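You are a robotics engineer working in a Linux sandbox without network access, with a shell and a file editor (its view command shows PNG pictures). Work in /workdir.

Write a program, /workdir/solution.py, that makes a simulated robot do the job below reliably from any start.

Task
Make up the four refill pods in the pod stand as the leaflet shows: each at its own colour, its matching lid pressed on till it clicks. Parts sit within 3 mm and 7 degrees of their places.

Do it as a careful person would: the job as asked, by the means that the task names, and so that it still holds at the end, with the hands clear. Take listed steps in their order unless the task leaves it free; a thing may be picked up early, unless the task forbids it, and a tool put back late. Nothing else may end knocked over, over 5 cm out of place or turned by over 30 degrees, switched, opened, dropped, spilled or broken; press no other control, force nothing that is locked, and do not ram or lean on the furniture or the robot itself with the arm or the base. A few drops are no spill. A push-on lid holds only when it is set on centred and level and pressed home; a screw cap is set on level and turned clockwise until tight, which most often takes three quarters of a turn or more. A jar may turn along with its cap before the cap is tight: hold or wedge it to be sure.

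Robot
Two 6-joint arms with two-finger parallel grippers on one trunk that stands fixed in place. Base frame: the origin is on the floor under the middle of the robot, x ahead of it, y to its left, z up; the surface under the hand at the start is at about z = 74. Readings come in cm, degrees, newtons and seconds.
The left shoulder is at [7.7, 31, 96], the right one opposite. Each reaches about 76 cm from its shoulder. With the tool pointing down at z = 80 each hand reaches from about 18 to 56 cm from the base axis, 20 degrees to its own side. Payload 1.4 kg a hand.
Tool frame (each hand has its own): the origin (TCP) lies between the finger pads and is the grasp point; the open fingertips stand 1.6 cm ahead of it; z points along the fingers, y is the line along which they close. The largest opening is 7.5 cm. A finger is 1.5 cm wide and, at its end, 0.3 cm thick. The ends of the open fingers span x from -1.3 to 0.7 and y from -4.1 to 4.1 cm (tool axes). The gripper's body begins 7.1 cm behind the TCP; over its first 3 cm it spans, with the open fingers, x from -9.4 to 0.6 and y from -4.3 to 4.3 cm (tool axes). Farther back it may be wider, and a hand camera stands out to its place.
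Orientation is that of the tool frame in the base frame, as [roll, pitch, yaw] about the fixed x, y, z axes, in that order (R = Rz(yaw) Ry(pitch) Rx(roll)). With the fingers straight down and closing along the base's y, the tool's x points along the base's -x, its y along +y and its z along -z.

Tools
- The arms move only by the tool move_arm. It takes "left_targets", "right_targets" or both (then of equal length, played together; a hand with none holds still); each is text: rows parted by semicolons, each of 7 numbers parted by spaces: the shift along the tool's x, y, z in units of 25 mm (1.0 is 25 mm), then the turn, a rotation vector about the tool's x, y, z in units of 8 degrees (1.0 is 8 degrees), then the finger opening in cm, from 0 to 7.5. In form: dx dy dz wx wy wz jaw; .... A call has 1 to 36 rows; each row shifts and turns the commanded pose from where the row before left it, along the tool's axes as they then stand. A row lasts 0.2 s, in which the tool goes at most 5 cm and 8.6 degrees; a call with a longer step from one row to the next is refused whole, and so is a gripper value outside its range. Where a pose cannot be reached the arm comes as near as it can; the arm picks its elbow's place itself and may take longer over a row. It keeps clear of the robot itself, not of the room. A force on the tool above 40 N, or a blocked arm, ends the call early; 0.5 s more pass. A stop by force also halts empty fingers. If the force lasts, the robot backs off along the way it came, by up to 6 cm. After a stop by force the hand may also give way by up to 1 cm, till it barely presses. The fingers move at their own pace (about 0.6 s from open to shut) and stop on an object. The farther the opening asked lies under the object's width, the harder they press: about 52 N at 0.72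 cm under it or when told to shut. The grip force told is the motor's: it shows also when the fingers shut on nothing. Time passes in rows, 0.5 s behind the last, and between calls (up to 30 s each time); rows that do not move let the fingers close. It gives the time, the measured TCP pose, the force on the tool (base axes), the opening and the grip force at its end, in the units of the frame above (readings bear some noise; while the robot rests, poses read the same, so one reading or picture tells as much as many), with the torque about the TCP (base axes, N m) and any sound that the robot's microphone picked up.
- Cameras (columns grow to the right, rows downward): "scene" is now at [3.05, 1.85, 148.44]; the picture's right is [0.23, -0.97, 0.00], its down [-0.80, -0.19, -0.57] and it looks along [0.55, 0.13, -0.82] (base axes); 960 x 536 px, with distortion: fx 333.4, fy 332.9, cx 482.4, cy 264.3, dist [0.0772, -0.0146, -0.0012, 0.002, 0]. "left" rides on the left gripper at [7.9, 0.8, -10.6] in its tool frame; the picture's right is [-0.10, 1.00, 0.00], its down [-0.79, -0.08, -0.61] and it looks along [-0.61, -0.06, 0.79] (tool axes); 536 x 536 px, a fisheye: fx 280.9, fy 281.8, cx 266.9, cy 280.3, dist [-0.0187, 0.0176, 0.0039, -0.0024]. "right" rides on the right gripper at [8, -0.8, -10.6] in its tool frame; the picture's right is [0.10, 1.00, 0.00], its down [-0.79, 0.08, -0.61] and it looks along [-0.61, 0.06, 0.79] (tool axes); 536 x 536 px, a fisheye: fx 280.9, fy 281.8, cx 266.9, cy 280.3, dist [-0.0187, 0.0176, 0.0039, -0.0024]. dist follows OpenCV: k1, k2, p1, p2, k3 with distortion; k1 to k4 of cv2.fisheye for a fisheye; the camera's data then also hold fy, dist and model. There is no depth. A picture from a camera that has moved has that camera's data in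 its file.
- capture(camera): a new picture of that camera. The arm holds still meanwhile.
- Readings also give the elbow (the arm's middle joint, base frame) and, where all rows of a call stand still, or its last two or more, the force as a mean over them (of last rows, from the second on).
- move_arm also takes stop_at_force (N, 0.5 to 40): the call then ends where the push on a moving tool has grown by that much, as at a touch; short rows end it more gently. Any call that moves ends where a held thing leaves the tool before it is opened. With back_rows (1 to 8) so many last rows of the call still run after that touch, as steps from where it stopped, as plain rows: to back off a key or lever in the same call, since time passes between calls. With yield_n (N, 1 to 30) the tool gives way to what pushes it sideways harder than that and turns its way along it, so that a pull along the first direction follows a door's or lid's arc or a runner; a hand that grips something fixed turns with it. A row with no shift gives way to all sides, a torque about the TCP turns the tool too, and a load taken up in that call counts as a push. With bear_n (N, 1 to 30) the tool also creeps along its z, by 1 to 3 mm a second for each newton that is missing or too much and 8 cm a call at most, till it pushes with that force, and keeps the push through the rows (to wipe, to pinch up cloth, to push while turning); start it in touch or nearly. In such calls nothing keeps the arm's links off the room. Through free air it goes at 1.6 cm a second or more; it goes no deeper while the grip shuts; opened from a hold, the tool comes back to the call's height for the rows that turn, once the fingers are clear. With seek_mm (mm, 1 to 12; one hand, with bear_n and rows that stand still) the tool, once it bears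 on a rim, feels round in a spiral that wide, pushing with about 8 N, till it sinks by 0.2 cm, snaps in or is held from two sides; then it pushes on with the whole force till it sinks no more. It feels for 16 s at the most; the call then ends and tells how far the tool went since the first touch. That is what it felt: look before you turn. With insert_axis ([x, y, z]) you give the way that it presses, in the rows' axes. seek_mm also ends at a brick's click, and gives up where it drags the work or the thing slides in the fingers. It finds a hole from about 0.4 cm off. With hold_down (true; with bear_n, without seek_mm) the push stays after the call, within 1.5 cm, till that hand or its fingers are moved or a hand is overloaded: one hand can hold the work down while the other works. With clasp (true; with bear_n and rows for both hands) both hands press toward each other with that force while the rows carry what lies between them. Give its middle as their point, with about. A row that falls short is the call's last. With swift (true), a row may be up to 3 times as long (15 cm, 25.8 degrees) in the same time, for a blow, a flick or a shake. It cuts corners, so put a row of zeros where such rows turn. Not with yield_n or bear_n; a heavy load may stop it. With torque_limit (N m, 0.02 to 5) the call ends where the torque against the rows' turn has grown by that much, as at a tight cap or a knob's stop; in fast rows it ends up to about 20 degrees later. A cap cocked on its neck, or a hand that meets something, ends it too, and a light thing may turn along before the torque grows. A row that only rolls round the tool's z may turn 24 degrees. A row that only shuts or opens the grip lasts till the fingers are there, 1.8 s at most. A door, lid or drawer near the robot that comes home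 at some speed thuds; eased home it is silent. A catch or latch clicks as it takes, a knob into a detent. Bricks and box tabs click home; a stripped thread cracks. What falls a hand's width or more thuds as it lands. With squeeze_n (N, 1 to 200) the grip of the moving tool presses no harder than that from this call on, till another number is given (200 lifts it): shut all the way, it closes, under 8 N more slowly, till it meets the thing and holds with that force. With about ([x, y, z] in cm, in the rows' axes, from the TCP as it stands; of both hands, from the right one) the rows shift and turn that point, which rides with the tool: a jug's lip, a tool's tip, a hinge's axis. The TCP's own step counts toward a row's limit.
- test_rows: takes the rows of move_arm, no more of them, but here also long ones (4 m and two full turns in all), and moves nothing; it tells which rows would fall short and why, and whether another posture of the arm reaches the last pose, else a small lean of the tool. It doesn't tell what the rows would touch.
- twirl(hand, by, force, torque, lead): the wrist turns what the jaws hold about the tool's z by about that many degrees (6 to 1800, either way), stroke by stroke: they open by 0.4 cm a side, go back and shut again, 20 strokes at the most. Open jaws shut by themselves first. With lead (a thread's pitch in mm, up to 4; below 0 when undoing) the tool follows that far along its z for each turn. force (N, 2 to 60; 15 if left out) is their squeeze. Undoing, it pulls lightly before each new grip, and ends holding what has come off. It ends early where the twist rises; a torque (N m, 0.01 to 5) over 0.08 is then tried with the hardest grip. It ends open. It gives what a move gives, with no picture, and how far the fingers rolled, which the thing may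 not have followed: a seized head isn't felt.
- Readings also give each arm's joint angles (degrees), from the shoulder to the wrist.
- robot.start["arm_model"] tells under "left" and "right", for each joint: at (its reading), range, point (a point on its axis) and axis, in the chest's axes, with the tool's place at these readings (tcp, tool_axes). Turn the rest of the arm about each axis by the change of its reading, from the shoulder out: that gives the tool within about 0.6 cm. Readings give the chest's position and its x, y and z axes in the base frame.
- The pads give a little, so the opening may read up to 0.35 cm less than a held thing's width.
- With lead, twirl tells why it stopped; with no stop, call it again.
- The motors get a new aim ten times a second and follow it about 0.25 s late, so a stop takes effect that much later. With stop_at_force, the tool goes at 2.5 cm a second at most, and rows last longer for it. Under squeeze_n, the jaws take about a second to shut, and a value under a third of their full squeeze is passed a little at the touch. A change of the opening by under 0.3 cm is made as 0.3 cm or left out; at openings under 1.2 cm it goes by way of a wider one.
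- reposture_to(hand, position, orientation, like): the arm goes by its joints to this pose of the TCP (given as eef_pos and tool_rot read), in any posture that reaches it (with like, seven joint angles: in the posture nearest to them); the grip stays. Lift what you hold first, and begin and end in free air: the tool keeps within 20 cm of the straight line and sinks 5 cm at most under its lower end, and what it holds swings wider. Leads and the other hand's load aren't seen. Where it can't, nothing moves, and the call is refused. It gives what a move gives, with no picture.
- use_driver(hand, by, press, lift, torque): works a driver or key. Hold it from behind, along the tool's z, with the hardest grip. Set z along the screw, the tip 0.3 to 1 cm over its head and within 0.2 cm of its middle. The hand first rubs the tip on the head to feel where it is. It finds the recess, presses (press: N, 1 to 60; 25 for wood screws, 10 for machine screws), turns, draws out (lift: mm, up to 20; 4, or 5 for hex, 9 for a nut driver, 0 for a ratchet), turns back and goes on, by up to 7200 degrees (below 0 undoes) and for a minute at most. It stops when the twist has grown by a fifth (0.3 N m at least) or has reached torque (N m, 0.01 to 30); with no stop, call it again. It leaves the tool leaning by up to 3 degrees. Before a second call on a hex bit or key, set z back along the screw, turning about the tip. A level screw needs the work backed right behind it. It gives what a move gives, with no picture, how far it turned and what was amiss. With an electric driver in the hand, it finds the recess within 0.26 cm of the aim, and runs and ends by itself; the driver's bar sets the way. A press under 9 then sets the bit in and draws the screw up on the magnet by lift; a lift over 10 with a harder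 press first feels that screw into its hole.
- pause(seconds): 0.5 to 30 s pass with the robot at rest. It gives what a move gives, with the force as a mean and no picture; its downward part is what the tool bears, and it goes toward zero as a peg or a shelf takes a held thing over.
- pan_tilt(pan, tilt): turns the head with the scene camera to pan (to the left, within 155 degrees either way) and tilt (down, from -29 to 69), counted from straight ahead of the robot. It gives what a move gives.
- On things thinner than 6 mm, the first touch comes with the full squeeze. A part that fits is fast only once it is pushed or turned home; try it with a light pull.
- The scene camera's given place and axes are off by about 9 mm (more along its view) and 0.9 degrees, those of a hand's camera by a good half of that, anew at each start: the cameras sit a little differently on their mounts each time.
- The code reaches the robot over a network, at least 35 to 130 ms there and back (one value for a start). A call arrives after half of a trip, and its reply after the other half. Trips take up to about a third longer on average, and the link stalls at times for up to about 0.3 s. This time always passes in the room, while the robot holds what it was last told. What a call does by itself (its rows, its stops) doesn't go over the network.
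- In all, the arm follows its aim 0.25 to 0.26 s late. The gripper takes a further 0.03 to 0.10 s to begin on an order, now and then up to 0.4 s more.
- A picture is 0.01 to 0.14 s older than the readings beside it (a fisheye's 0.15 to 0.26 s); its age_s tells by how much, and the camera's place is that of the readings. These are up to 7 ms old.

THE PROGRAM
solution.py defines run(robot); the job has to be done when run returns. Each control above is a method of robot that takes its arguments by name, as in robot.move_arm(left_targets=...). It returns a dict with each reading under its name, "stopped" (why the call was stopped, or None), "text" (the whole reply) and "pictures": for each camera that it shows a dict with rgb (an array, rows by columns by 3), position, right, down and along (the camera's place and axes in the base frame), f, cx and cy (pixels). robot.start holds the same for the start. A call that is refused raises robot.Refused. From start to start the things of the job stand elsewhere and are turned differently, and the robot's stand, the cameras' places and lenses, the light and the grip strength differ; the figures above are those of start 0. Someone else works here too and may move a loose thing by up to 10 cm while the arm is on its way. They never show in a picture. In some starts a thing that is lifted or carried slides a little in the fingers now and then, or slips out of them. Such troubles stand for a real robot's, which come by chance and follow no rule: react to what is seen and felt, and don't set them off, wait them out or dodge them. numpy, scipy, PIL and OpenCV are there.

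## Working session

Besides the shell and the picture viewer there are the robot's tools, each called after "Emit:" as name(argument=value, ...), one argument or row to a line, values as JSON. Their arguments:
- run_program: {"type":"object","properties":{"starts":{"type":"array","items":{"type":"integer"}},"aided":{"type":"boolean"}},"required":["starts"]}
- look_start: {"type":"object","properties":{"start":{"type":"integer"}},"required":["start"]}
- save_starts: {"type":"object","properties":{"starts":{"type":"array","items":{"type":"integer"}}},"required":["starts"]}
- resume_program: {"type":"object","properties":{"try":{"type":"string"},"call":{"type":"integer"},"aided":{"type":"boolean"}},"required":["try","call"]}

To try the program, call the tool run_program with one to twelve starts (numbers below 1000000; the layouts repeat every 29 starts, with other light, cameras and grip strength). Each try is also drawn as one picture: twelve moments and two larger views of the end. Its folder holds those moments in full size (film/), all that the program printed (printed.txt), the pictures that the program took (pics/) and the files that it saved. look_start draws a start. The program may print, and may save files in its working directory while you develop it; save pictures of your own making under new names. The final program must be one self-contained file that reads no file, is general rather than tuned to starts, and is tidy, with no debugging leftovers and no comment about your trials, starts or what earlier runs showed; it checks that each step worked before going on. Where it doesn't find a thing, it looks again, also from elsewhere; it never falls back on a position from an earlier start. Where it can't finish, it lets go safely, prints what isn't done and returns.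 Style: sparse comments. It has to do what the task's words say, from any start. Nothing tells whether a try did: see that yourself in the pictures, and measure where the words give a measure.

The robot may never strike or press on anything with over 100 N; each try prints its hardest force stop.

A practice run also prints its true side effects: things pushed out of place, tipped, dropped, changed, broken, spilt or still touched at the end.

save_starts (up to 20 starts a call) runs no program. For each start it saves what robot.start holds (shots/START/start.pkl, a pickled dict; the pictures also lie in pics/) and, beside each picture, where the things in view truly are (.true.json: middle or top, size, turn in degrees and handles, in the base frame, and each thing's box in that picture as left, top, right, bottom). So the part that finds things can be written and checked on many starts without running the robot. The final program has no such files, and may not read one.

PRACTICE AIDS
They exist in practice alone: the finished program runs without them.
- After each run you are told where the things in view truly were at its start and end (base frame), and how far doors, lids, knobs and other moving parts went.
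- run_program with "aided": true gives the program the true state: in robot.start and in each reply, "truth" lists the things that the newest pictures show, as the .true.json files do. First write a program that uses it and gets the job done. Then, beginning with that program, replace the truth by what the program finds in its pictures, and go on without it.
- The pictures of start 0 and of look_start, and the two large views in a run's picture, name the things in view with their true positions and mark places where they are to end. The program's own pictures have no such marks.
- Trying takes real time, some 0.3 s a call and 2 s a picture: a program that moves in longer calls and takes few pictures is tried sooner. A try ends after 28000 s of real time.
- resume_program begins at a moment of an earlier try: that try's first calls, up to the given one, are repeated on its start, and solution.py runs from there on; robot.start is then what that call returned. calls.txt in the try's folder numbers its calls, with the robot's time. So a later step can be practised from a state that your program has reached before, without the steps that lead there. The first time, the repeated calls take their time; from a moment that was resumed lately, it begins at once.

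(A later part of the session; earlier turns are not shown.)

Emit:
run_program(
  starts=[29,32,36,42,44,45,49,51,52,53,54,57],
  aided=true,
)

```text
start 29: the program ran to its end; ended at 799 s after 480 calls; force stops 0; side effects: none; picture: runs/020_start29/film.png
truly, at the start (base frame, cm): pod stand middle [48.1, 19.7, 75.8], turned 172.0 degrees; pod cup middle [57.4, 43.5, 76.1], turned 8.0 degrees; coffee basket middle [46.9, 56.2, 76.3], turned 162.0 degrees; spreader disc middle [47.3, -2.0, 75.0], turned -21.0 degrees; pod cup middle [46.8, 65.1, 76.1], turned 8.0 degrees; coffee basket middle [49.9, 42.5, 76.3], turned 8.0 degrees; spreader disc middle [48.5, -17.3, 75.0], turned 0.0 degrees; pod cup middle [48.9, 50.0, 76.1], turned 8.0 degrees; coffee basket middle [54.4, 66.1, 76.3], turned 8.0 degrees; spreader disc middle [56.1, -9.7, 75.0], turned 0.0 degrees; pod cup middle [55.4, 58.6, 76.1], turned 8.0 degrees; coffee basket middle [56.4, 51.0, 76.3], turned 8.0 degrees; spreader disc middle [56.1, -24.9, 75.0], turned 0.0 degrees; pod lid middle [48.5, -24.9, 75.6], turned 0.0 degrees; pod lid middle [56.1, -2.1, 75.6], turned 0.0 degrees; pod lid middle [48.5, -9.7, 75.6], turned 0.0 degrees
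truly, at the end (base frame, cm): pod stand middle [48.1, 19.7, 75.8], turned 172.0 degrees; pod cup middle [59.8, 18.1, 77.7], turned -52.0 degrees; pod cup middle [51.9, 19.2, 77.7], turned -51.0 degrees; pod cup middle [44.3, 20.2, 77.7], turned -29.0 degrees; pod cup middle [36.5, 21.3, 77.7], turned -71.0 degrees; pod lid middle [59.8, 18.1, 80.0], turned 79.0 degrees; pod lid middle [51.9, 19.2, 80.0], turned 42.0 degrees; pod lid middle [44.3, 20.2, 80.0], turned 52.0 degrees; pod lid middle [36.5, 21.3, 80.0], turned 61.0 degrees; pod tray middle [52.1, 54.3, 74.6], turned -82.0 degrees; pod lid tray middle [52.3, -13.5, 74.6], turned -90.0 degrees
Trouble: the fingers did not get round the red cup
Trouble: a basket has left its place
Trouble: the disc did not go in
red pod: made up, lid clicked
yellow pod: made up, lid clicked
green pod: made up, lid clicked
blue pod: made up, lid clicked

start 32: the program ran to its end; ended at 722 s after 425 calls; force stops 0; side effects: none; picture: runs/020_start32/film.png
truly, at the start (base frame, cm): pod stand middle [47.6, 14.9, 75.8], turned -99.0 degrees; pod cup middle [59.8, 41.3, 76.1], turned 12.0 degrees; coffee basket middle [49.2, 54.6, 76.3], turned 12.0 degrees; spreader disc middle [48.5, -7.1, 75.0], turned 0.0 degrees; pod cup middle [47.6, 62.0, 76.1], turned 12.0 degrees; coffee basket middle [52.4, 39.7, 76.3], turned 12.0 degrees; spreader disc middle [48.5, -22.3, 75.0], turned 0.0 degrees; pod cup middle [50.8, 47.2, 76.1], turned 12.0 degrees; coffee basket middle [55.1, 63.6, 76.3], turned 12.0 degrees; spreader disc middle [57.3, -14.9, 75.0], turned -132.0 degrees; pod cup middle [56.6, 56.2, 76.1], turned 12.0 degrees; coffee basket middle [58.2, 48.8, 76.3], turned 12.0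 degrees; spreader disc middle [56.1, -29.9, 75.0], turned 0.0 degrees; pod lid middle [48.5, -29.9, 75.6], turned 0.0 degrees; pod lid middle [56.1, -7.1, 75.6], turned 0.0 degrees; pod lid middle [48.5, -14.7, 75.6], turned 0.0 degrees
truly, at the end (base frame, cm): pod stand middle [47.6, 14.9, 75.8], turned -99.0 degrees; pod cup middle [49.4, 26.4, 77.7], turned -5.0 degrees; pod cup middle [48.2, 18.8, 77.7], turned -50.0 degrees; pod cup middle [47.0, 11.0, 77.7], turned -35.0 degrees; pod cup middle [45.8, 3.4, 77.7], turned -17.0 degrees; pod lid middle [49.4, 26.4, 80.0], turned 88.0 degrees; pod lid middle [48.2, 18.8, 80.1], turned 89.0 degrees; pod lid middle [47.0, 11.0, 80.0], turned 75.0 degrees; pod lid middle [45.8, 3.4, 80.0], turned 31.0 degrees; pod lid tray middle [52.3, -18.5, 74.6], turned -90.0 degrees; pod tray middle [53.7, 51.7, 74.6], turned -78.0 degrees
Trouble: a cup has left its place
Trouble: a disc has left its place
red pod: made up, lid clicked
yellow pod: made up, lid clicked
green pod: made up, lid clicked
blue pod: made up, lid clicked

start 36: the program ran to its end; ended at 869 s after 474 calls; force stops 0; side effects: none; picture: runs/020_start36/film.png
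truly, at the start (base frame, cm): pod stand middle [46.5, 3.4, 75.8], turned 24.0 degrees; pod cup middle [54.7, 29.8, 76.1], turned -9.0 degrees; coffee basket middle [49.9, 45.2, 76.3], turned 1.0 degrees; spreader disc middle [49.1, -17.9, 75.0], turned -6.0 degrees; pod cup middle [50.5, 53.5, 76.1], turned -9.0 degrees; coffee basket middle [47.1, 31.0, 76.3], turned -9.0 degrees; spreader disc middle [48.5, -32.3, 75.0], turned 0.0 degrees; pod cup middle [48.3, 38.5, 76.1], turned -9.0 degrees; coffee basket middle [58.0, 52.4, 76.3], turned -9.0 degrees; spreader disc middle [56.1, -24.7, 75.0], turned 0.0 degrees; pod cup middle [56.9, 44.9, 76.1], turned -9.0 degrees; coffee basket middle [55.8, 37.4, 76.3], turned -9.0 degrees; spreader disc middle [56.1, -39.9, 75.0], turned 0.0 degrees; pod lid middle [48.5, -39.9, 75.6], turned 0.0 degrees; pod lid middle [56.1, -17.1, 75.6], turned 0.0 degrees; pod lid middle [48.5, -24.7, 75.6], turned 0.0 degrees
truly, at the end (base frame, cm): pod stand middle [46.5, 3.4, 75.8], turned 24.0 degrees; pod cup middle [35.8, -1.4, 77.7], turned -57.0 degrees; coffee basket middle [35.8, -1.4, 78.2], turned -67.0 degrees; pod cup middle [43.0, 1.8, 77.7], turned -67.0 degrees; coffee basket middle [47.1, 31.0, 76.3], turned -9.0 degrees; spreader disc middle [35.7, -1.3, 80.1], turned 42.0 degrees; pod cup middle [50.1, 5.1, 77.7], turned -47.0 degrees; pod cup middle [57.2, 8.2, 77.7], turned -51.0 degrees; spreader disc middle [56.1, -39.9, 75.0], turned 0.0 degrees; pod lid middle [35.8, -1.4, 80.1], turned 56.0 degrees; pod lid middle [56.1, -17.1, 75.6], turned 0.0 degrees; pod lid middle [50.1, 5.1, 80.0], turned 58.0 degrees; pod lid middle [57.2, 8.2, 80.0], turned 75.0 degrees; pod tray middle [52.6, 41.7, 74.6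], turned -99.0 degrees; pod lid tray middle [52.3, -28.5, 74.6], turned -90.0 degrees
Trouble: the yellow cup slipped out of the hand
Trouble: no cup is to be seen
Trouble: no cup is to be seen
Trouble: no cup is to be seen
red pod: made up, lid clicked
yellow pod: not done: cup, basket, disc, lid
green pod: made up, lid clicked
blue pod: made up, lid clicked

start 42: the program ran to its end; ended at 1194 s after 819 calls; force stops 0; side effects: none; picture: runs/020_start42/film.png
truly, at the start (base frame, cm): pod stand middle [45.4, 21.4, 75.8], turned -12.0 degrees; pod cup middle [53.8, 39.4, 76.1], turned 1.0 degrees; coffee basket middle [45.9, 54.4, 76.3], turned 1.0 degrees; spreader disc middle [43.5, -7.1, 75.0], turned 0.0 degrees; pod cup middle [45.8, 62.0, 76.1], turned 1.0 degrees; coffee basket middle [46.2, 39.2, 76.3], turned 1.0 degrees; spreader disc middle [43.5, -22.3, 75.0], turned 0.0 degrees; pod cup middle [46.1, 46.8, 76.1], turned 1.0 degrees; coffee basket middle [53.4, 62.2, 76.3], turned 1.0 degrees; spreader disc middle [49.1, -14.1, 75.0], turned -91.0 degrees; pod cup middle [53.5, 54.6, 76.1], turned 1.0 degrees; coffee basket middle [53.7, 47.0, 76.3], turned 1.0 degrees; spreader disc middle [51.1, -29.9, 75.0], turned 0.0 degrees; pod lid middle [43.5, -29.9, 75.6], turned 0.0 degrees; pod lid middle [51.1, -7.1, 75.6], turned 0.0 degrees; pod lid middle [43.5, -14.7, 75.6], turned 0.0 degrees
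truly, at the end (base frame, cm): pod stand middle [45.4, 21.4, 75.8], turned -12.0 degrees; pod cup middle [33.9, 23.8, 77.7], turned -23.0 degrees; pod cup middle [41.6, 22.2, 77.7], turned -50.0 degrees; coffee basket middle [33.9, 23.9, 78.2], turned -24.0 degrees; pod cup middle [49.3, 20.6, 77.7], turned -34.0 degrees; pod cup middle [56.8, 19.1, 77.7], turned -36.0 degrees; spreader disc middle [33.8, 23.8, 80.1], turned 89.0 degrees; pod lid middle [32.7, -20.4, 75.2], turned 20.0 degrees; pod lid middle [41.6, 22.2, 80.0], turned 40.0 degrees; pod lid middle [49.3, 20.6, 80.0], turned 61.0 degrees; pod lid middle [56.8, 19.1, 80.0], turned 76.0 degrees; pod lid tray middle [47.3, -18.5, 74.6], turned -90.0 degrees; pod tray middle [49.8, 50.7, 74.6], turned -89.0 degrees
red pod: not done: lid
yellow pod: made up, lid clicked
green pod: made up, lid clicked
blue pod: made up, lid clicked

start 44: the program ran to its end; ended at 760 s after 485 calls; force stops 0; side effects: none; picture: runs/020_start44/film.png
truly, at the start (base frame, cm): pod stand middle [45.8, 19.0, 75.8], turned -41.0 degrees; pod cup middle [54.8, 42.1, 76.1], turned 5.0 degrees; coffee basket middle [46.0, 56.6, 76.3], turned 5.0 degrees; spreader disc middle [43.6, -3.9, 75.0], turned -167.0 degrees; pod cup middle [45.4, 64.2, 76.1], turned 5.0 degrees; coffee basket middle [47.2, 41.5, 76.3], turned 5.0 degrees; spreader disc middle [43.5, -17.3, 75.0], turned 0.0 degrees; pod cup middle [46.6, 49.1, 76.1], turned 5.0 degrees; coffee basket middle [53.0, 64.8, 76.3], turned 5.0 degrees; spreader disc middle [51.1, -9.7, 75.0], turned 0.0 degrees; pod cup middle [52.1, 58.0, 76.1], turned -168.0 degrees; coffee basket middle [54.2, 49.7, 76.3], turned 5.0 degrees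; spreader disc middle [51.1, -24.9, 75.0], turned 0.0 degrees; pod lid middle [43.5, -24.9, 75.6], turned 0.0 degrees; pod lid middle [51.1, -2.1, 75.6], turned 0.0 degrees; pod lid middle [43.5, -9.7, 75.6], turned 0.0 degrees
truly, at the end (base frame, cm): pod stand middle [45.8, 19.0, 75.8], turned -41.0 degrees; pod cup middle [37.0, 26.7, 77.7], turned -14.0 degrees; pod cup middle [42.8, 21.6, 77.7], turned -50.0 degrees; pod cup middle [48.8, 16.4, 77.7], turned -40.0 degrees; pod cup middle [54.6, 11.3, 77.7], turned 142.0 degrees; pod lid middle [37.0, 26.7, 80.0], turned 81.0 degrees; pod lid middle [42.8, 21.6, 80.0], turned 55.0 degrees; pod lid middle [48.8, 16.4, 80.0], turned 29.0 degrees; pod lid middle [54.6, 11.3, 80.0], turned 60.0 degrees; pod lid tray middle [47.3, -13.5, 74.6], turned -90.0 degrees; pod tray middle [50.1, 53.2, 74.6], turned -85.0 degrees
Trouble: the disc did not go in
red pod: made up, lid clicked
yellow pod: made up, lid clicked
green pod: made up, lid clicked
blue pod: made up, lid clicked

start 45: the program ran to its end; ended at 738 s after 420 calls; force stops 0; side effects: none; picture: runs/020_start45/film.png
truly, at the start (base frame, cm): pod stand middle [49.2, 15.5, 75.8], turned -88.0 degrees; pod cup middle [59.1, 39.4, 76.1], turned -3.0 degrees; coffee basket middle [52.3, 55.0, 76.3], turned -3.0 degrees; spreader disc middle [48.5, -7.1, 75.0], turned 0.0 degrees; pod cup middle [52.8, 62.6, 76.1], turned -3.0 degrees; coffee basket middle [51.5, 39.9, 76.3], turned -3.0 degrees; spreader disc middle [48.5, -22.3, 75.0], turned 0.0 degrees; pod cup middle [51.9, 47.4, 76.1], turned -3.0 degrees; coffee basket middle [60.3, 62.2, 76.3], turned -3.0 degrees; spreader disc middle [55.0, -15.8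, 75.0], turned -89.0 degrees; pod cup middle [59.9, 54.6, 76.1], turned -3.0 degrees; coffee basket middle [59.5, 47.0, 76.3], turned -3.0 degrees; spreader disc middle [56.1, -29.9, 75.0], turned 0.0 degrees; pod lid middle [48.5, -29.9, 75.6], turned 0.0 degrees; pod lid middle [56.1, -7.1, 75.6], turned 0.0 degrees; pod lid middle [48.5, -14.7, 75.6], turned 0.0 degrees
truly, at the end (base frame, cm): pod stand middle [49.2, 15.5, 75.8], turned -88.0 degrees; pod cup middle [48.8, 27.1, 77.7], turned -17.0 degrees; pod cup middle [49.0, 19.3, 77.7], turned -48.0 degrees; pod cup middle [49.4, 11.6, 77.7], turned -48.0 degrees; pod cup middle [49.6, 3.7, 77.7], turned -60.0 degrees; pod lid middle [48.8, 27.1, 80.0], turned 97.0 degrees; pod lid middle [49.0, 19.3, 80.0], turned 52.0 degrees; pod lid middle [49.4, 11.6, 80.0], turned 86.0 degrees; pod lid middle [49.6, 3.7, 80.1], turned 28.0 degrees; pod lid tray middle [52.3, -18.5, 74.6], turned -90.0 degrees; pod tray middle [55.9, 51.0, 74.6], turned -93.0 degrees
Trouble: a disc has left its place
Trouble: the red lid slipped out of the hand
red pod: made up, lid clicked
yellow pod: made up, lid clicked
green pod: made up, lid clicked
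blue pod: made up, lid clicked

start 49: the program ran to its end; ended at 601 s after 374 calls; force stops 0; side effects: none; picture: runs/020_start49/film.png
truly, at the start (base frame, cm): pod stand middle [40.5, 5.5, 75.8], turned -92.0 degrees; pod cup middle [49.3, 27.8, 76.1], turned -9.0 degrees; coffee basket middle [44.3, 44.0, 76.3], turned -9.0 degrees; spreader disc middle [45.0, -17.0, 75.0], turned -2.0 degrees; pod cup middle [45.6, 51.5, 76.1], turned -9.0 degrees; coffee basket middle [41.8, 29.0, 76.3], turned -9.0 degrees; spreader disc middle [43.9, -32.7, 75.0], turned 3.0 degrees; pod cup middle [43.1, 36.5, 76.1], turned -9.0 degrees; coffee basket middle [53.1, 50.3, 76.3], turned -9.0 degrees; spreader disc middle [51.0, -24.6, 75.0], turned 3.0 degrees; pod cup middle [51.8, 42.8, 76.1], turned -9.0 degrees; coffee basket middle [52.2, 35.0, 76.3], turned -165.0 degrees; spreader disc middle [51.9, -39.8, 75.0], turned 3.0 degrees; pod lid middle [44.3, -40.2, 75.6], turned 3.0 degrees; pod lid middle [50.6, -17.1, 75.6], turned 3.0 degrees; pod lid middle [43.4, -25.1, 75.6], turned 3.0 degrees
truly, at the end (base frame, cm): pod stand middle [40.5, 5.5, 75.8], turned -92.0 degrees; pod cup middle [40.8, 17.1, 77.7], turned -29.0 degrees; pod cup middle [40.6, 9.4, 77.7], turned -68.0 degrees; pod cup middle [40.4, 1.5, 77.7], turned -57.0 degrees; pod cup middle [40.2, -6.3, 77.7], turned -69.0 degrees; pod lid middle [40.8, 17.1, 80.0], turned 102.0 degrees; pod lid middle [40.6, 9.4, 80.0], turned 36.0 degrees; pod lid middle [40.4, 1.5, 80.0], turned 38.0 degrees; pod lid middle [40.2, -6.3, 80.0], turned 40.0 degrees; pod tray middle [47.4, 39.7, 74.6], turned -99.0 degrees; pod lid tray middle [47.4, -28.7, 74.6], turned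 -87.0 degrees
red pod: made up, lid clicked
yellow pod: made up, lid clicked
green pod: made up, lid clicked
blue pod: made up, lid clicked

start 51: the program ran to its end; ended at 754 s after 437 calls; force stops 0; side effects: none; picture: runs/020_start51/film.png
truly, at the start (base frame, cm): pod stand middle [46.6, 9.9, 75.8], turned -157.0 degrees; pod cup middle [51.1, 34.3, 76.1], turned -2.0 degrees; coffee basket middle [45.7, 49.5, 76.3], turned 129.0 degrees; spreader disc middle [43.5, -12.1, 75.0], turned 0.0 degrees; pod cup middle [44.3, 57.4, 76.1], turned -2.0 degrees; coffee basket middle [43.5, 34.6, 76.3], turned -2.0 degrees; spreader disc middle [43.5, -27.3, 75.0], turned 0.0 degrees; pod cup middle [43.8, 42.2, 76.1], turned -2.0 degrees; coffee basket middle [51.9, 57.1, 76.3], turned -2.0 degrees; spreader disc middle [52.0, -20.8, 75.0], turned 122.0 degrees; pod cup middle [53.1, 51.1, 76.1], turned 79.0 degrees; coffee basket middle [51.4, 41.9, 76.3], turned -2.0 degrees; spreader disc middle [51.1, -34.9, 75.0], turned 0.0 degrees; pod lid middle [43.5, -34.9, 75.6], turned 0.0 degrees; pod lid middle [51.1, -12.1, 75.6], turned 0.0 degrees; pod lid middle [43.5, -19.7, 75.6], turned 0.0 degrees
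truly, at the end (base frame, cm): pod stand middle [46.6, 10.0, 75.8], turned -157.0 degrees; pod cup middle [57.4, 14.6, 77.7], turned -22.0 degrees; coffee basket middle [43.1, 8.4, 78.2], turned 72.0 degrees; pod cup middle [50.2, 11.5, 77.7], turned -62.0 degrees; coffee basket middle [35.9, 5.4, 78.2], turned -48.0 degrees; spreader disc middle [35.8, 5.3, 80.1], turned 46.0 degrees; pod cup middle [43.1, 8.4, 77.7], turned -50.0 degrees; pod cup middle [35.9, 5.4, 77.7], turned 17.0 degrees; spreader disc middle [43.1, 8.3, 80.1], turned 53.0 degrees; pod lid middle [57.4, 14.6, 80.0], turned 81.0 degrees; pod lid middle [50.2, 11.6, 80.1], turned 45.0 degrees; pod lid middle [43.1, 8.4, 80.0], turned 30.0 degrees; pod lid middle [35.9, 5.4, 80.0], turned 45.0 degrees; pod tray middle [47.7, 45.8, 74.6], turned -92.0 degrees; pod lid tray middle [47.3, -23.5, 74.6], turned -90.0 degrees
Trouble: the blue lid did not go in
Trouble: the blue lid did not go in
red pod: made up, lid clicked
yellow pod: made up, lid clicked
green pod: made up, lid clicked
blue pod: made up, lid clicked

start 52: the program ran to its end; ended at 718 s after 429 calls; force stops 0; side effects: none; picture: runs/020_start52/film.png
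truly, at the start (base frame, cm): pod stand middle [45.9, 18.7, 75.8], turned -143.0 degrees; pod cup middle [52.4, 38.9, 76.1], turned -2.0 degrees; coffee basket middle [44.1, 53.3, 76.3], turned -172.0 degrees; spreader disc middle [45.5, -6.3, 75.0], turned 7.0 degrees; pod cup middle [45.7, 62.0, 76.1], turned -2.0 degrees; coffee basket middle [44.8, 39.2, 76.3], turned -2.0 degrees; spreader disc middle [43.5, -22.3, 75.0], turned 0.0 degrees; pod cup middle [45.1, 46.8, 76.1], turned -2.0 degrees; coffee basket middle [53.3, 61.7, 76.3], turned -2.0 degrees; spreader disc middle [49.9, -16.4, 75.0], turned 28.0 degrees; pod cup middle [53.0, 54.1, 76.1], turned -2.0 degrees; coffee basket middle [52.7, 46.5, 76.3], turned -2.0 degrees; spreader disc middle [51.1, -29.9, 75.0], turned 0.0 degrees; pod lid middle [43.5, -29.9, 75.6], turned 0.0 degrees; pod lid middle [51.1, -7.1, 75.6], turned 0.0 degrees; pod lid middle [43.5, -14.7, 75.6], turned 0.0 degrees
truly, at the end (base frame, cm): pod stand middle [45.9, 18.7, 75.8], turned -143.0 degrees; pod cup middle [55.3, 25.7, 77.7], turned -17.0 degrees; pod cup middle [49.0, 21.1, 77.7], turned -53.0 degrees; coffee basket middle [36.6, 11.7, 78.2], turned -46.0 degrees; pod cup middle [42.8, 16.4, 77.7], turned -46.0 degrees; spreader disc middle [36.7, 11.8, 80.1], turned 63.0 degrees; pod cup middle [36.6, 11.7, 77.7], turned -62.0 degrees; pod lid middle [55.3, 25.7, 80.0], turned 93.0 degrees; pod lid middle [49.0, 21.1, 80.0], turned 59.0 degrees; pod lid middle [42.8, 16.4, 80.0], turned 56.0 degrees; pod lid middle [36.6, 11.7, 80.0], turned 43.0 degrees; pod lid tray middle [47.3, -18.5, 74.6], turned -90.0 degrees; pod tray middle [49.1, 50.5, 74.6], turned -92.0 degrees
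red pod: made up, lid clicked
yellow pod: made up, lid clicked
green pod: made up, lid clicked
blue pod: made up, lid clicked

start 53: the program ran to its end; ended at 701 s after 429 calls; force stops 0; side effects: none; picture: runs/020_start53/film.png
truly, at the start (base frame, cm): pod stand middle [41.5, 18.0, 75.8], turned 8.0 degrees; pod cup middle [51.2, 38.9, 76.1], turned -7.0 degrees; coffee basket middle [45.5, 54.9, 76.3], turned -7.0 degrees; spreader disc middle [43.5, -7.1, 75.0], turned 0.0 degrees; pod cup middle [46.3, 62.5, 76.1], turned -7.0 degrees; coffee basket middle [43.7, 39.8, 76.3], turned -7.0 degrees; spreader disc middle [43.5, -22.3, 75.0], turned 0.0 degrees; pod cup middle [44.1, 48.3, 76.1], turned -110.0 degrees; coffee basket middle [53.9, 61.6, 76.3], turned -7.0 degrees; spreader disc middle [51.1, -14.7, 75.0], turned 0.0 degrees; pod cup middle [53.0, 54.0, 76.1], turned -7.0 degrees; coffee basket middle [52.1, 46.5, 76.3], turned -7.0 degrees; spreader disc middle [51.1, -29.9, 75.0], turned 0.0 degrees; pod lid middle [43.5, -29.9, 75.6], turned 0.0 degrees; pod lid middle [51.1, -7.1, 75.6], turned 0.0 degrees; pod lid middle [43.5, -14.7, 75.6], turned 0.0 degrees
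truly, at the end (base frame, cm): pod stand middle [41.5, 18.0, 75.8], turned 8.0 degrees; pod cup middle [29.9, 16.5, 77.7], turned -46.0 degrees; pod cup middle [37.6, 17.5, 77.7], turned -65.0 degrees; coffee basket middle [29.9, 16.5, 78.2], turned -48.0 degrees; pod cup middle [45.4, 18.5, 77.7], turned -151.0 degrees; pod cup middle [53.0, 19.6, 77.7], turned -46.0 degrees; spreader disc middle [30.0, 16.6, 80.1], turned 62.0 degrees; pod lid middle [29.9, 16.5, 80.0], turned 64.0 degrees; pod lid middle [37.6, 17.5, 80.0], turned 51.0 degrees; pod lid middle [45.4, 18.5, 80.0], turned 62.0 degrees; pod lid middle [53.0, 19.6, 80.0], turned 77.0 degrees; pod lid tray middle [47.3, -18.5, 74.6], turned -90.0 degrees; pod tray middle [48.8, 50.7, 74.6], turned -97.0 degrees
red pod: made up, lid clicked
yellow pod: made up, lid clicked
green pod: made up, lid clicked
blue pod: made up, lid clicked

start 54: the program ran to its end; ended at 721 s after 423 calls; force stops 0; side effects: none; picture: runs/020_start54/film.png
truly, at the start (base frame, cm): pod stand middle [45.6, 19.1, 75.8], turned -173.0 degrees; pod cup middle [52.1, 42.3, 76.1], turned 14.0 degrees; coffee basket middle [41.0, 55.2, 76.3], turned 14.0 degrees; spreader disc middle [43.5, -7.1, 75.0], turned 0.0 degrees; pod cup middle [39.2, 62.5, 76.1], turned 14.0 degrees; coffee basket middle [44.7, 40.4, 76.3], turned 14.0 degrees; spreader disc middle [43.5, -22.3, 75.0], turned 0.0 degrees; pod cup middle [42.9, 47.8, 76.1], turned 14.0 degrees; coffee basket middle [46.5, 64.4, 76.3], turned 14.0 degrees; spreader disc middle [52.8, -13.5, 75.0], turned -91.0 degrees; pod cup middle [48.4, 57.0, 76.1], turned 14.0 degrees; coffee basket middle [50.2, 49.6, 76.3], turned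 14.0 degrees; spreader disc middle [51.1, -29.9, 75.0], turned 0.0 degrees; pod lid middle [43.5, -29.9, 75.6], turned 0.0 degrees; pod lid middle [51.1, -7.1, 75.6], turned 0.0 degrees; pod lid middle [43.5, -14.7, 75.6], turned 0.0 degrees
truly, at the end (base frame, cm): pod stand middle [45.6, 19.1, 75.8], turned -173.0 degrees; pod cup middle [57.3, 20.4, 77.7], turned -12.0 degrees; pod cup middle [49.5, 19.5, 77.7], turned -46.0 degrees; coffee basket middle [34.0, 17.7, 78.2], turned -33.0 degrees; pod cup middle [41.8, 18.6, 77.7], turned -31.0 degrees; pod cup middle [34.0, 17.7, 77.7], turned -43.0 degrees; spreader disc middle [33.9, 17.6, 80.1], turned 59.0 degrees; pod lid middle [57.3, 20.4, 80.0], turned 88.0 degrees; pod lid middle [49.5, 19.5, 80.0], turned 58.0 degrees; pod lid middle [41.8, 18.6, 80.0], turned 54.0 degrees; pod lid middle [34.0, 17.7, 80.0], turned 50.0 degrees; pod tray middle [45.6, 52.4, 74.6], turned -76.0 degrees; pod lid tray middle [47.3, -18.5, 74.6], turned -90.0 degrees
red pod: made up, lid clicked
yellow pod: made up, lid clicked
green pod: made up, lid clicked
blue pod: made up, lid clicked

start 57: the program ran to its end; ended at 707 s after 418 calls; force stops 0; side effects: none; picture: runs/020_start57/film.png
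truly, at the start (base frame, cm): pod stand middle [40.5, 18.7, 75.8], turned 130.0 degrees; pod cup middle [51.0, 42.3, 76.1], turned 6.0 degrees; coffee basket middle [41.9, 56.6, 76.3], turned 6.0 degrees; spreader disc middle [43.5, -2.1, 75.0], turned 0.0 degrees; pod cup middle [41.1, 64.2, 76.1], turned 6.0 degrees; coffee basket middle [43.4, 41.5, 76.3], turned 6.0 degrees; spreader disc middle [43.5, -17.3, 75.0], turned 0.0 degrees; pod cup middle [42.7, 49.1, 76.1], turned 6.0 degrees; coffee basket middle [48.7, 65.0, 76.3], turned 6.0 degrees; spreader disc middle [52.8, -10.4, 75.0], turned -49.0 degrees; pod cup middle [49.5, 57.4, 76.1], turned 6.0 degrees; coffee basket middle [50.2, 49.9, 76.3], turned 6.0 degrees; spreader disc middle [51.1, -24.9, 75.0], turned 0.0 degrees; pod lid middle [43.5, -24.9, 75.6], turned 0.0 degrees; pod lid middle [51.8, -3.1, 75.6], turned 171.0 degrees; pod lid middle [43.5, -9.7, 75.6], turned 0.0 degrees
truly, at the end (base frame, cm): pod stand middle [40.5, 18.7, 75.8], turned 130.0 degrees; pod cup middle [48.0, 9.7, 77.7], turned -37.0 degrees; pod cup middle [42.9, 15.7, 77.7], turned -58.0 degrees; pod cup middle [38.0, 21.7, 77.7], turned -37.0 degrees; pod cup middle [32.9, 27.7, 77.7], turned -33.0 degrees; pod lid middle [48.0, 9.7, 80.0], turned 64.0 degrees; pod lid middle [42.9, 15.7, 80.0], turned -145.0 degrees; pod lid middle [38.0, 21.7, 80.0], turned 33.0 degrees; pod lid middle [32.9, 27.7, 80.0], turned 49.0 degrees; pod tray middle [46.1, 53.3, 74.6], turned -84.0 degrees; pod lid tray middle [47.3, -13.5, 74.6], turned -90.0 degrees
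Trouble: a basket has left its place
red pod: made up, lid clicked
yellow pod: made up, lid clicked
green pod: made up, lid clicked
blue pod: made up, lid clicked
```

```bash
cd /workdir; echo == 36; grep -n -B14 -A8 "slipped" runs/020_start36/debug.txt | cut -c1-230 | head -40; echo == 42;  grep -E "fallen|PLAN|TROUBLE|spot|reach|stopped" runs/020_start42/debug.txt | cut -c1-170 | sed -n '/red lid/,$p' | head -40
```

```text
== 36
27-#39 held green cup [50.09  4.7  78.83] lean [ 0.65 -0.89] m 0.72 100 moved [ 0.05 -0.04 -0.02] TRUE [50.0, 4.7] [78.8, 82.3] tilt 1
28-#39 held green cup [50.12  4.68 78.8 ] lean [ 0.72 -0.9 ] m 0.69 100 moved [ 0.08 -0.06 -0.06] TRUE [50.0, 4.7] [78.8, 82.3] tilt 1
29-#42 settle [-0.08  0.05 -0.06] F [ 2.5 -2.1  0.5] w 4.88
30-#44 settle [-0.07  0.01  0.03] F [-2.9  1.9  0.5] w 4.88
31-#45 settle [ 0.05  0.   -0.04] F [-0.5  0.1  4.4] w 4.88
32-#49 stand [46.62  3.16 74.01] 25.6 m 0.94 234 moved [ 0.01  0.03 -0.09] [0.17 0.13 0.04]
33-#49 pod green cup [50.13  4.91 76.09] lean [0.01 0.06] m 0.87 86 moved [-0.02  0.02  0.03] TRUE [50.1, 5.1] [76.0, 79.5] tilt 0
34-
35-#49 PLAN left yellow cup [50.33 52.78 74.41] -> yellow tilt 8.0 swing 0.0
36-#52 parts left moved [-0.03 -0.    0.  ] [-0.12 -0.17 -0.08] | basket 49.6 45.4 74.46 m1.00; basket 57.7 52.7 74.26 m1.00; yellow cup 50.1 53.6 74.40 m0.93
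37-#53 settle [ 0.05 -0.02  0.1 ] F [-0.4 -0.3 -0.1] w 6.55
38-#55 settle [0.01 0.03 0.02] F [-1.3 -1.2  0.7] w 6.55
39-#56 grip 4.8
40-   #57 ['stopped in row 23 (left hand): the held thing left the tool; the commanded pose is now the measured one']
41:#58 TROUBLE the yellow cup slipped out of the hand
42-#61 parts left moved [-0.    0.   -0.04] [ 0.21  0.2  -0.  ] | yellow lid 56.6 -16.8 74.53 m0.94
43-#64 parts left moved [-0.03  0.    0.02] [-0.11 -0.07 -0.02] | basket 47.2 31.2 74.50 m1.00; basket 49.6 45.5 74.55 m1.00; basket 55.8 37.7 74.32 m1.00; basket 57.9 52.8 74.23 m1.00; red cup 54.8 30.2 74.35 m0.99
44-#68 parts right moved [-0.37  0.02  0.27] [0.14 1.61 0.01] | blue lid 54.8 -32.3 74.33 m0.98; yellow lid 55.3 -17.2 74.45 m0.95; red lid 47.0 -39.6 74.40 m0.94; disc 48.5 -17.7 74.39 m0.88; green lid 47.5 -24.4 74.51 m0.91; dis
45-#72 parts left moved [-0.01 -0.   -0.02] [-0.02 -0.02 -0.  ] | basket 46.9 31.0 74.67 m1.00; basket 55.5 37.6 74.54 m1.00; red cup 54.6 30.0 74.43 m0.98
46-#75 parts left moved [-0.    0.01 -0.02] [ 0.1   0.13 -0.03] | yellow lid 56.6 -16.8 74.49 m0.99; disc 49.7 -18.0 74.37 m0.76
47-#79 parts right moved [ 0.01 -0.02 -0.01] [-0.17  0.11  0.36] | yellow lid 56.1 -17.4 74.48 m0.94; disc 48.2 -32.2 74.36 m0.92; green lid 48.4 -24.6 74.49 m0.90; blue lid 55.6 -32.5 74.34 m0.90; disc 49.3 -17.6 74.36 m0.85; red
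48-#83 parts left moved [-0.02 -0.    0.  ] [-0.03 -0.04 -0.01] | basket 49.6 45.8 74.44 m1.00; basket 57.8 53.0 74.12 m1.00
49-#87 parts right moved [0.08 0.06 0.15] [ 0.04 -0.18  0.1 ] | green lid 47.8 -25.0 74.41 m0.92; disc 48.7 -18.2 74.38 m0.81; disc 47.7 -32.7 74.38 m0.74
== 42
#427 PLAN right red lid [ 42.59 -29.45  74.24] -> [ 32. -20.  74.] tilt 8.0 swing 0.0
#437 spot red lid [ 32.02 -20.07  79.96] lean 0.22 head -77.15 m 0.0 TRUE [32.9, -20.3] [78.5, 80.9] tilt 0
#441 PLAN right red lid [ 32. -20.  74.] -> [42.  0. 74.] tilt 8.0 swing 0.0
#450 spot red lid [ 32.07 -20.07  80.03] lean 0.17 head -69.02 m 0.0 TRUE [33.0, -20.4] [78.7, 81.1] tilt 0
#454 PLAN right red lid [ 32. -20.  74.] -> [42.  0. 74.] tilt 8.0 swing 0.0
#463 spot red lid [ 32.13 -20.05  79.75] lean 0.65 head -158.86 m 0.0 TRUE [33.1, -20.3] [78.6, 80.9] tilt 0
#467 PLAN right red lid [ 32. -20.  74.] -> [42.  0. 74.] tilt 8.0 swing 0.0
#476 spot red lid [ 32.05 -20.07  79.91] lean 0.14 head -136.75 m 0.0 TRUE [33.0, -20.4] [78.7, 81.1] tilt 0
#480 PLAN right red lid [ 32. -20.  74.] -> [42.  0. 74.] tilt 8.0 swing 0.0
#489 spot red lid [ 32.14 -20.05  80.04] lean 0.23 head 146.39 m 0.0 TRUE [33.1, -20.3] [78.8, 81.2] tilt 0
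#493 PLAN right red lid [ 32. -20.  74.] -> [42.  0. 74.] tilt 8.0 swing 0.0
#502 spot red lid [ 32.16 -19.86  79.84] lean 0.14 head -111.14 m 0.0 TRUE [33.0, -20.1] [78.7, 81.1] tilt 0
#506 PLAN right red lid [ 32. -20.  74.] -> [42.  0. 74.] tilt 8.0 swing 0.0
#515 spot red lid [ 32.06 -20.02  79.94] lean 0.17 head -130.35 m 0.0 TRUE [33.0, -20.4] [78.8, 81.2] tilt 0
#519 PLAN right red lid [ 32. -20.  74.] -> [42.  0. 74.] tilt 8.0 swing 0.0
#528 spot red lid [ 32.01 -20.06  80.  ] lean 0.11 head 161.98 m 0.0 TRUE [32.9, -20.3] [78.9, 81.2] tilt 0
#532 PLAN right red lid [ 32. -20.  74.] -> [42.  0. 74.] tilt 8.0 swing 0.0
#541 spot red lid [ 32.2  -19.98  79.84] lean 0.28 head -96.68 m 0.0 TRUE [33.1, -20.3] [78.7, 81.1] tilt 0
#545 PLAN right red lid [ 32. -20.  74.] -> [42.  0. 74.] tilt 8.0 swing 0.0
#554 spot red lid [ 32.15 -20.03  79.99] lean 0.21 head 179.58 m 0.0 TRUE [33.1, -20.3] [78.9, 81.2] tilt 0
#558 PLAN right red lid [ 32. -20.  74.] -> [42.  0. 74.] tilt 8.0 swing 0.0
#567 spot red lid [ 32.08 -20.05  79.85] lean 0.09 head 150.31 m 0.0 TRUE [33.0, -20.4] [78.7, 81.1] tilt 0
#571 PLAN right red lid [ 32. -20.  74.] -> [42.  0. 74.] tilt 8.0 swing 0.0
#580 spot red lid [ 32.16 -20.    80.01] lean 0.09 head 119.05 m 0.0 TRUE [33.1, -20.3] [78.9, 81.3] tilt 0
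#584 PLAN right red lid [ 32. -20.  74.] -> [42.  0. 74.] tilt 8.0 swing 0.0
#593 spot red lid [ 32.21 -19.9   79.87] lean 0.94 head -132.78 m 0.0 TRUE [33.0, -20.3] [78.8, 81.2] tilt 0
#597 PLAN right red lid [ 32. -20.  74.] -> [42.  0. 74.] tilt 8.0 swing 0.0
#606 spot red lid [ 32.15 -20.01  80.08] lean 0.19 head -132.45 m 0.0 TRUE [33.0, -20.3] [79.0, 81.3] tilt 0
#610 PLAN right red lid [ 32. -20.  74.] -> [42.  0. 74.] tilt 8.0 swing 0.0
#619 spot red lid [ 32.13 -20.12  79.75] lean 0.21 head -58.07 m 0.0 TRUE [33.0, -20.3] [78.6, 81.0] tilt 0
#623 PLAN right red lid [ 32. -20.  74.] -> [42.  0. 74.] tilt 8.0 swing 0.0
#632 spot red lid [ 32.46 -19.89  79.87] lean 0.99 head 170.83 m 0.0 TRUE [33.3, -20.2] [78.9, 81.2] tilt 0
#636 PLAN right red lid [ 32. -20.  74.] -> [42.  0. 74.] tilt 8.0 swing 0.0
#645 spot red lid [ 32.05 -20.07  79.88] lean 0.22 head -117.04 m 0.0 TRUE [32.9, -20.3] [78.8, 81.1] tilt 0
#649 PLAN right red lid [ 32. -20.  74.] -> [42.  0. 74.] tilt 8.0 swing 0.0
#658 spot red lid [ 32.11 -19.94  79.9 ] lean 0.3 head -167.43 m 0.0 TRUE [33.0, -20.3] [78.8, 81.2] tilt 0
#662 PLAN right red lid [ 32. -20.  74.] -> [42.  0. 74.] tilt 8.0 swing 0.0
#671 spot red lid [ 32.08 -19.92  80.  ] lean 0.26 head -89.38 m 0.0 TRUE [33.0, -20.3] [78.9, 81.3] tilt 0
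#675 PLAN right red lid [ 32. -20.  74.] -> [42.  0. 74.] tilt 8.0 swing 0.0
#684 spot red lid [ 32.06 -19.97  79.84] lean 0.25 head -126.19 m 0.0 TRUE [32.9, -20.3] [78.7, 81.1] tilt 0
```

```bash
cd /workdir && grep -E "PLAN right|TROUBLE|spot" runs/020_start42/debug.txt | cut -c1-130 | head -22; for s in 29 32 44 45 49 51 52 53 54 57; do echo -n "$s: "; grep -E "spot" runs/020_start$s/debug.txt | sed -E 's/.*spot [a-z ]*\[ *([0-9.-]+) +([0-9.-]+).*/\1,\2/' | awk -F, '{printf "(%d,%d) ", $1+.5, $2+($2<0?-.5:.5)}'; echo; done
```

```text
#187 PLAN right disc [ 48.99 -15.09  74.37] -> [32.  0. 74.] tilt 8.0 swing 0.0
#200 spot disc [31.98 -0.06 79.49] lean 0.65 head 64.87 m 0.0 TRUE [32.8, -0.4] [78.8, 80.1] tilt 1
#227 PLAN right disc [ 42.53 -22.14  74.4 ] -> [32.  0. 74.] tilt 8.0 swing 0.0
#238 spot disc [32.23  0.19 79.54] lean 0.25 head 124.51 m 0.0 TRUE [33.0, -0.1] [78.8, 80.0] tilt 0
#262 PLAN right disc [ 50.18 -29.63  74.26] -> [32.  0. 74.] tilt 8.0 swing 0.0
#272 spot disc [32.    0.23 79.29] lean 0.25 head 176.78 m 0.0 TRUE [32.8, -0.1] [78.6, 79.9] tilt 0
#298 PLAN right blue lid [ 50.01 -22.08  74.51] -> [32.  0. 74.] tilt 8.0 swing 0.0
#308 spot blue lid [32.    0.03 80.07] lean 0.1 head 34.08 m 0.0 TRUE [32.8, -0.3] [78.8, 81.2] tilt 0
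#344 PLAN right green lid [ 42.55 -14.51  74.57] -> [32.  8. 74.] tilt 8.0 swing 0.0
#354 spot green lid [32.17  7.93 80.06] lean 0.68 head -110.28 m 0.0 TRUE [32.9, 7.7] [78.8, 81.2] tilt 0
#386 PLAN right yellow lid [49.98 -6.9  74.36] -> [ 32. -10.  74.] tilt 8.0 swing 0.0
#396 spot yellow lid [ 32.02 -10.14  79.9 ] lean 0.35 head 41.46 m 0.0 TRUE [33.0, -10.5] [78.4, 80.9] tilt 1
#427 PLAN right red lid [ 42.59 -29.45  74.24] -> [ 32. -20.  74.] tilt 8.0 swing 0.0
#437 spot red lid [ 32.02 -20.07  79.96] lean 0.22 head -77.15 m 0.0 TRUE [32.9, -20.3] [78.5, 80.9] tilt 0
#441 PLAN right red lid [ 32. -20.  74.] -> [42.  0. 74.] tilt 8.0 swing 0.0
#450 spot red lid [ 32.07 -20.07  80.03] lean 0.17 head -69.02 m 0.0 TRUE [33.0, -20.4] [78.7, 81.1] tilt 0
#454 PLAN right red lid [ 32. -20.  74.] -> [42.  0. 74.] tilt 8.0 swing 0.0
#463 spot red lid [ 32.13 -20.05  79.75] lean 0.65 head -158.86 m 0.0 TRUE [33.1, -20.3] [78.6, 80.9] tilt 0
#467 PLAN right red lid [ 32. -20.  74.] -> [42.  0. 74.] tilt 8.0 swing 0.0
#476 spot red lid [ 32.05 -20.07  79.91] lean 0.14 head -136.75 m 0.0 TRUE [33.0, -20.4] [78.7, 81.1] tilt 0
#480 PLAN right red lid [ 32. -20.  74.] -> [42.  0. 74.] tilt 8.0 swing 0.0
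#489 spot red lid [ 32.14 -20.05  80.04] lean 0.23 head 146.39 m 0.0 TRUE [33.1, -20.3] [78.8, 81.2] tilt 0
29: (32,0) (32,0) (32,0) (32,0) (34,8) (34,8) (34,8) 
32: (32,0) (32,0) (32,0) (32,0) (32,0) (34,8) 
44: (32,0) (32,0) (32,0) (32,0) (32,0) (32,8) 
45: (32,0) (32,0) (32,0) (32,0) (34,8) (32,-10) 
49: (30,0) (30,0) 
51: (32,-8) (32,-8) (32,16) (32,16) 
52: (32,0) (32,0) (32,0) (32,0) (32,0) 
53: (32,0) (32,0) (32,0) (32,0) (32,0) 
54: (32,0) (32,0) (32,0) (32,0) (32,-10) 
57: (32,0) (32,0) (32,0) (32,0) (32,8) (32,-10) 
```

```bash
cd /workdir && for s in 29 32 45 57; do echo == $s; grep -B3 -A2 -E "TROUBLE (a |the fingers)" runs/020_start$s/debug.txt | grep -v '^$' | cut -c1-250; done; echo == 51; grep -B9 -A1 "did not go in" runs/020_start51/debug.txt | cut -c1-170; grep -A14 "did not go in" runs/020_start51/debug.txt | tail -13 | cut -c1-170
```

```text
== 29
#13 parts left moved [-0.02  0.02 -0.09] [ 0.27  0.24 -0.94] | basket 55.9 51.2 74.47 m1.00; basket 50.2 42.2 74.56 m0.95; blue cup 54.3 58.7 74.41 m0.95; red cup 55.7 46.1 74.44 m0.90; green cup 48.6 49.6 74.46 m0.92
#14 settle [0.2  0.04 0.71] F [-0.3 -1.2  8.6] w 6.48
#14 settle [0.2  0.04 1.21] F [-0.3 -1.2  8.6] w 6.48
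#15 TROUBLE the fingers did not get round the red cup
#15 PLAN left red cup [55.68 46.1  74.44] -> red tilt 20.0 swing 30.0
--
#107 PLAN left basket [53.07 63.64 74.4 ] -> yellow tilt 28.0 swing 0.0
#110 parts left moved [ 0.01 -0.   -0.  ] [-0.09 -0.06  0.01] | basket 45.6 56.9 74.55 m1.00; basket 55.3 52.1 74.39 m1.00
#110 TROUBLE a basket has left its place
#110 PLAN left basket [55.3  52.15 74.4 ] -> yellow tilt 20.0 swing 0.0
== 32
#7 PLAN left blue cup [57.07 56.32 74.35] -> blue tilt 28.0 swing 0.0
#10 parts left moved [ 0.18 -0.28 -0.2 ] [-0.88 -0.23  2.5 ] | basket 58.6 49.0 74.96 m1.00; basket 54.9 63.7 75.07 m0.98
#10 TROUBLE a cup has left its place
#13 parts left moved [-0.05  0.02  0.04] [-0.04 -0.3  -0.14] | red cup 60.4 41.6 74.34 m1.00; basket 53.1 39.7 74.05 m1.00; basket 49.1 54.6 74.85 m1.00; basket 59.2 49.1 73.89 m1.00; blue cup 57.0 56.6 74.39 m0.94; yellow cup 47.6 62.3 74.40 m0.84; 
--
#232 PLAN left disc [32.  0. 74.] -> yellow tilt 8.0 swing 0.0
#236 parts left moved [-0.    0.01  0.02] [-0.02 -0.05 -0.03] | disc 37.7 -1.4 73.95 m0.95
#236 TROUBLE a disc has left its place
#236 PLAN left disc [37.67 -1.43 73.95] -> yellow tilt 8.0 swing 0.0
== 45
#183 PLAN left disc [32.  0. 74.] -> green tilt 8.0 swing 0.0
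#187 parts left moved [-0.01 -0.02 -0.03] [-0.02  0.01 -0.  ] | disc 33.3 4.2 74.09 m0.98
#187 TROUBLE a disc has left its place
#187 PLAN left disc [33.32  4.25 74.09] -> green tilt 8.0 swing 0.0
== 57
#79 PLAN left basket [66.58 47.45 74.4 ] -> red tilt 40.0 swing 0.0
#82 parts left moved [-0. -0. -0.] [-0. -0.  0.] | 
#82 TROUBLE a basket has left its place
#82 PLAN left basket [48.59 65.17 74.4 ] -> red tilt 20.0 swing 0.0
== 51
#390 parts right moved [-0.02 -0.    0.04] [ 0.13 -0.01  0.04] | blue lid 51.2 -27.7 74.26 m0.91
#391 settle [-0.04 -0.13 -0.12] F [-0.2 -0.8  0. ] w 6.42
#392 settle [-0.07 -0.07  0.04] F [-0.7  0.4  0.9] w 6.42
#393 grip 4.86
#396 stand [47.17  9.53 74.  ] -158.73 m 0.81 19 moved [-0.01  0.04 -0.01] [0.15 0.09 0.08]
#396 held blue lid [36.08  5.36 81.61] lean [-0.07  0.16] m 0.94 80 moved [-0.08 -0.12 -0.03] TRUE [43.1, 8.4] [78.8, 81.2] tilt 0
#399 settle [-0.02  0.   -0.05] F [-0.9 -2.1  0.7] w 5.05
#400 settle [0.01 0.   0.03] F [-0.6 -0.9  1.3] w 5.05
#401 settle [ 0.11 -0.    0.32] F [ 0.6 -0.1  6.4] w 5.05
#402 TROUBLE the blue lid did not go in
#405 stand [47.1   9.52 74.01] -158.89 m 0.9 20 moved [ 0.01 -0.   -0.11] [0.04 0.04 0.02]
#405 held blue lid [36.27  5.34 81.72] lean [0.88 2.09] m 0.46 80 moved [-0.02 -0.03 -0.08] TRUE [43.1, 8.4] [78.8, 81.2] tilt 0
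#405 held blue lid [36.13  5.17 81.9 ] lean [4.91 6.4 ] m 0.94 79 moved [-0.08 -0.12  0.08] TRUE [43.1, 8.4] [78.8, 81.2] tilt 0
#408 stand [47.14  9.48 74.01] -159.09 m 0.63 22 moved [-0.02 -0.03 -0.13] [0.04 0.09 0.02]
#408 held blue lid [36.12  5.32 81.46] lean [ 0.22 -0.12] m 0.95 78 moved [ 0.01  0.02 -0.02] TRUE [43.1, 8.4] [78.8, 81.2] tilt 0
#410 settle [ 0.01  0.01 -0.04] F [-0.7 -0.2  0.4] w 5.05
#411 settle [0.09 0.04 0.02] F [0.9 1.7 3.9] w 5.05
#412 settle [0.2  0.16 0.3 ] F [0.5 0.1 6.7] w 5.05
#413 TROUBLE the blue lid did not go in
#416 stand [47.07  9.46 74.01] -158.86 m 0.77 23 moved [-0.   -0.01 -0.08] [-0.06 -0.16  0.  ]
#416 held blue lid [36.4   5.28 82.04] lean [-1.03  0.64] m 0.37 79 moved [ 0.03 -0.03  0.02] TRUE [43.1, 8.4] [78.8, 81.2] tilt 0
#416 held blue lid [36.17  5.12 82.07] lean [5.87 7.57] m 0.95 77 moved [-0.06 -0.05  0.03] TRUE [43.1, 8.4] [78.8, 81.2] tilt 0
#419 stand [47.04  9.41 74.02] -158.89 m 0.88 24 moved [-0.01 -0.04 -0.24] [-0.07 -0.15  0.08]
#419 held blue lid [35.95  5.04 81.13] lean [0.29 0.3 ] m 0.9 77 moved [-0.01 -0.01  0.01] TRUE [43.1, 8.4] [78.8, 81.2] tilt 0
#421 settle [-0.01  0.04  0.05] F [-0.1 -0.5  0.3] w 5.05
#422 settle [-0.14 -0.06 -0.05] F [-0.9 -0.4 -0.2] w 5.05
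#424 settle [0.11 0.09 0.19] F [-1.8  0.4  9.9] w 5.05
#426 held blue lid [36.32  5.2  79.24] lean [-1.05 -0.21] m 0.29 76 moved [-0.03 -0.06  0.02] TRUE [43.1, 8.4] [78.8, 81.2] tilt 0
#426 held blue lid [36.09  5.01 78.46] lean [0.01 0.55] m 0.37 70 moved [-0.23 -0.23 -0.76] TRUE [43.1, 8.4] [78.8, 81.2] tilt 0
#430 stand [46.89  9.11 74.02] -158.64 m 0.91 26 moved [-0.   -0.02 -0.31] [-0.3  -0.33  0.16]
#430 pod blue lid [36.02  4.76 79.  ] lean [ 0.11 -0.44] m 0.99 80 moved [-0.03 -0.04  0.05] TRUE [43.1, 8.4] [78.8, 81.2] tilt 0
#432 settle [-0.06 -0.    0.29] F [0.4 0.1 0.9] w 0.0
#433 settle [ 0.    0.03 -0.17] F [-1.1 -2.1 10.1] w 0.0
```

```bash
cd /workdir && python3 - <<'E'
import cv2,numpy as np
d='/workdir/runs/020_start51/'
ims=[cv2.imread(d+'v%03d.jpg'%n)[130:700,270:800] for n in (396,408,419)]
d='/workdir/runs/020_start29/'
im2=[cv2.resize(cv2.imread(d+f)[:760],(530,376),interpolation=cv2.INTER_AREA) for f in ('v010.jpg','v013.jpg')]+[cv2.resize(cv2.imread('/workdir/runs/020_start32/v010.jpg')[:760],(530,376),interpolation=cv2.INTER_AREA)]
cv2.imwrite('/workdir/tmp/a.png',np.vstack([np.hstack(ims),np.hstack(im2)]))
E
head -8 runs/020_start29/debug.txt | cut -c1-330
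```

```text
#4 stand [47.44 20.27 74.  ] 178.3 m 0.94 552 moved [-0.03  0.02  0.01] [-0.27  0.36  0.21]
#7 parts left moved [-0.01 -0.    0.05] [-0.2  -0.28  0.26] | basket 46.0 56.4 74.99 m1.00; basket 50.7 43.2 74.36 m1.00; basket 52.6 67.1 74.68 m1.00; basket 56.4 52.5 74.32 m1.00; red cup 58.1 45.0 74.33 m0.99; yellow cup 45.3 65.6 74.39 m0.94; blue cup 54.6 59.9 74.41 m0.91; green cup 48.9 50.6 74.43 m0.86; basket 52.8 63.4 7

#7 PLAN left red cup [58.14 45.04 74.33] -> red tilt 20.0 swing 0.0
#10 parts left moved [-0.03  0.04 -0.18] [-0.06  0.36 -0.21] | basket 50.3 41.7 74.58 m1.00; basket 55.9 50.8 74.43 m1.00; green cup 48.6 49.1 74.39 m0.93; red cup 55.7 45.7 74.43 m0.87
#13 parts left moved [-0.02  0.02 -0.09] [ 0.27  0.24 -0.94] | basket 55.9 51.2 74.47 m1.00; basket 50.2 42.2 74.56 m0.95; blue cup 54.3 58.7 74.41 m0.95; red cup 55.7 46.1 74.44 m0.90; green cup 48.6 49.6 74.46 m0.92
#14 settle [0.2  0.04 0.71] F [-0.3 -1.2  8.6] w 6.48
#14 settle [0.2  0.04 1.21] F [-0.3 -1.2  8.6] w 6.48
```

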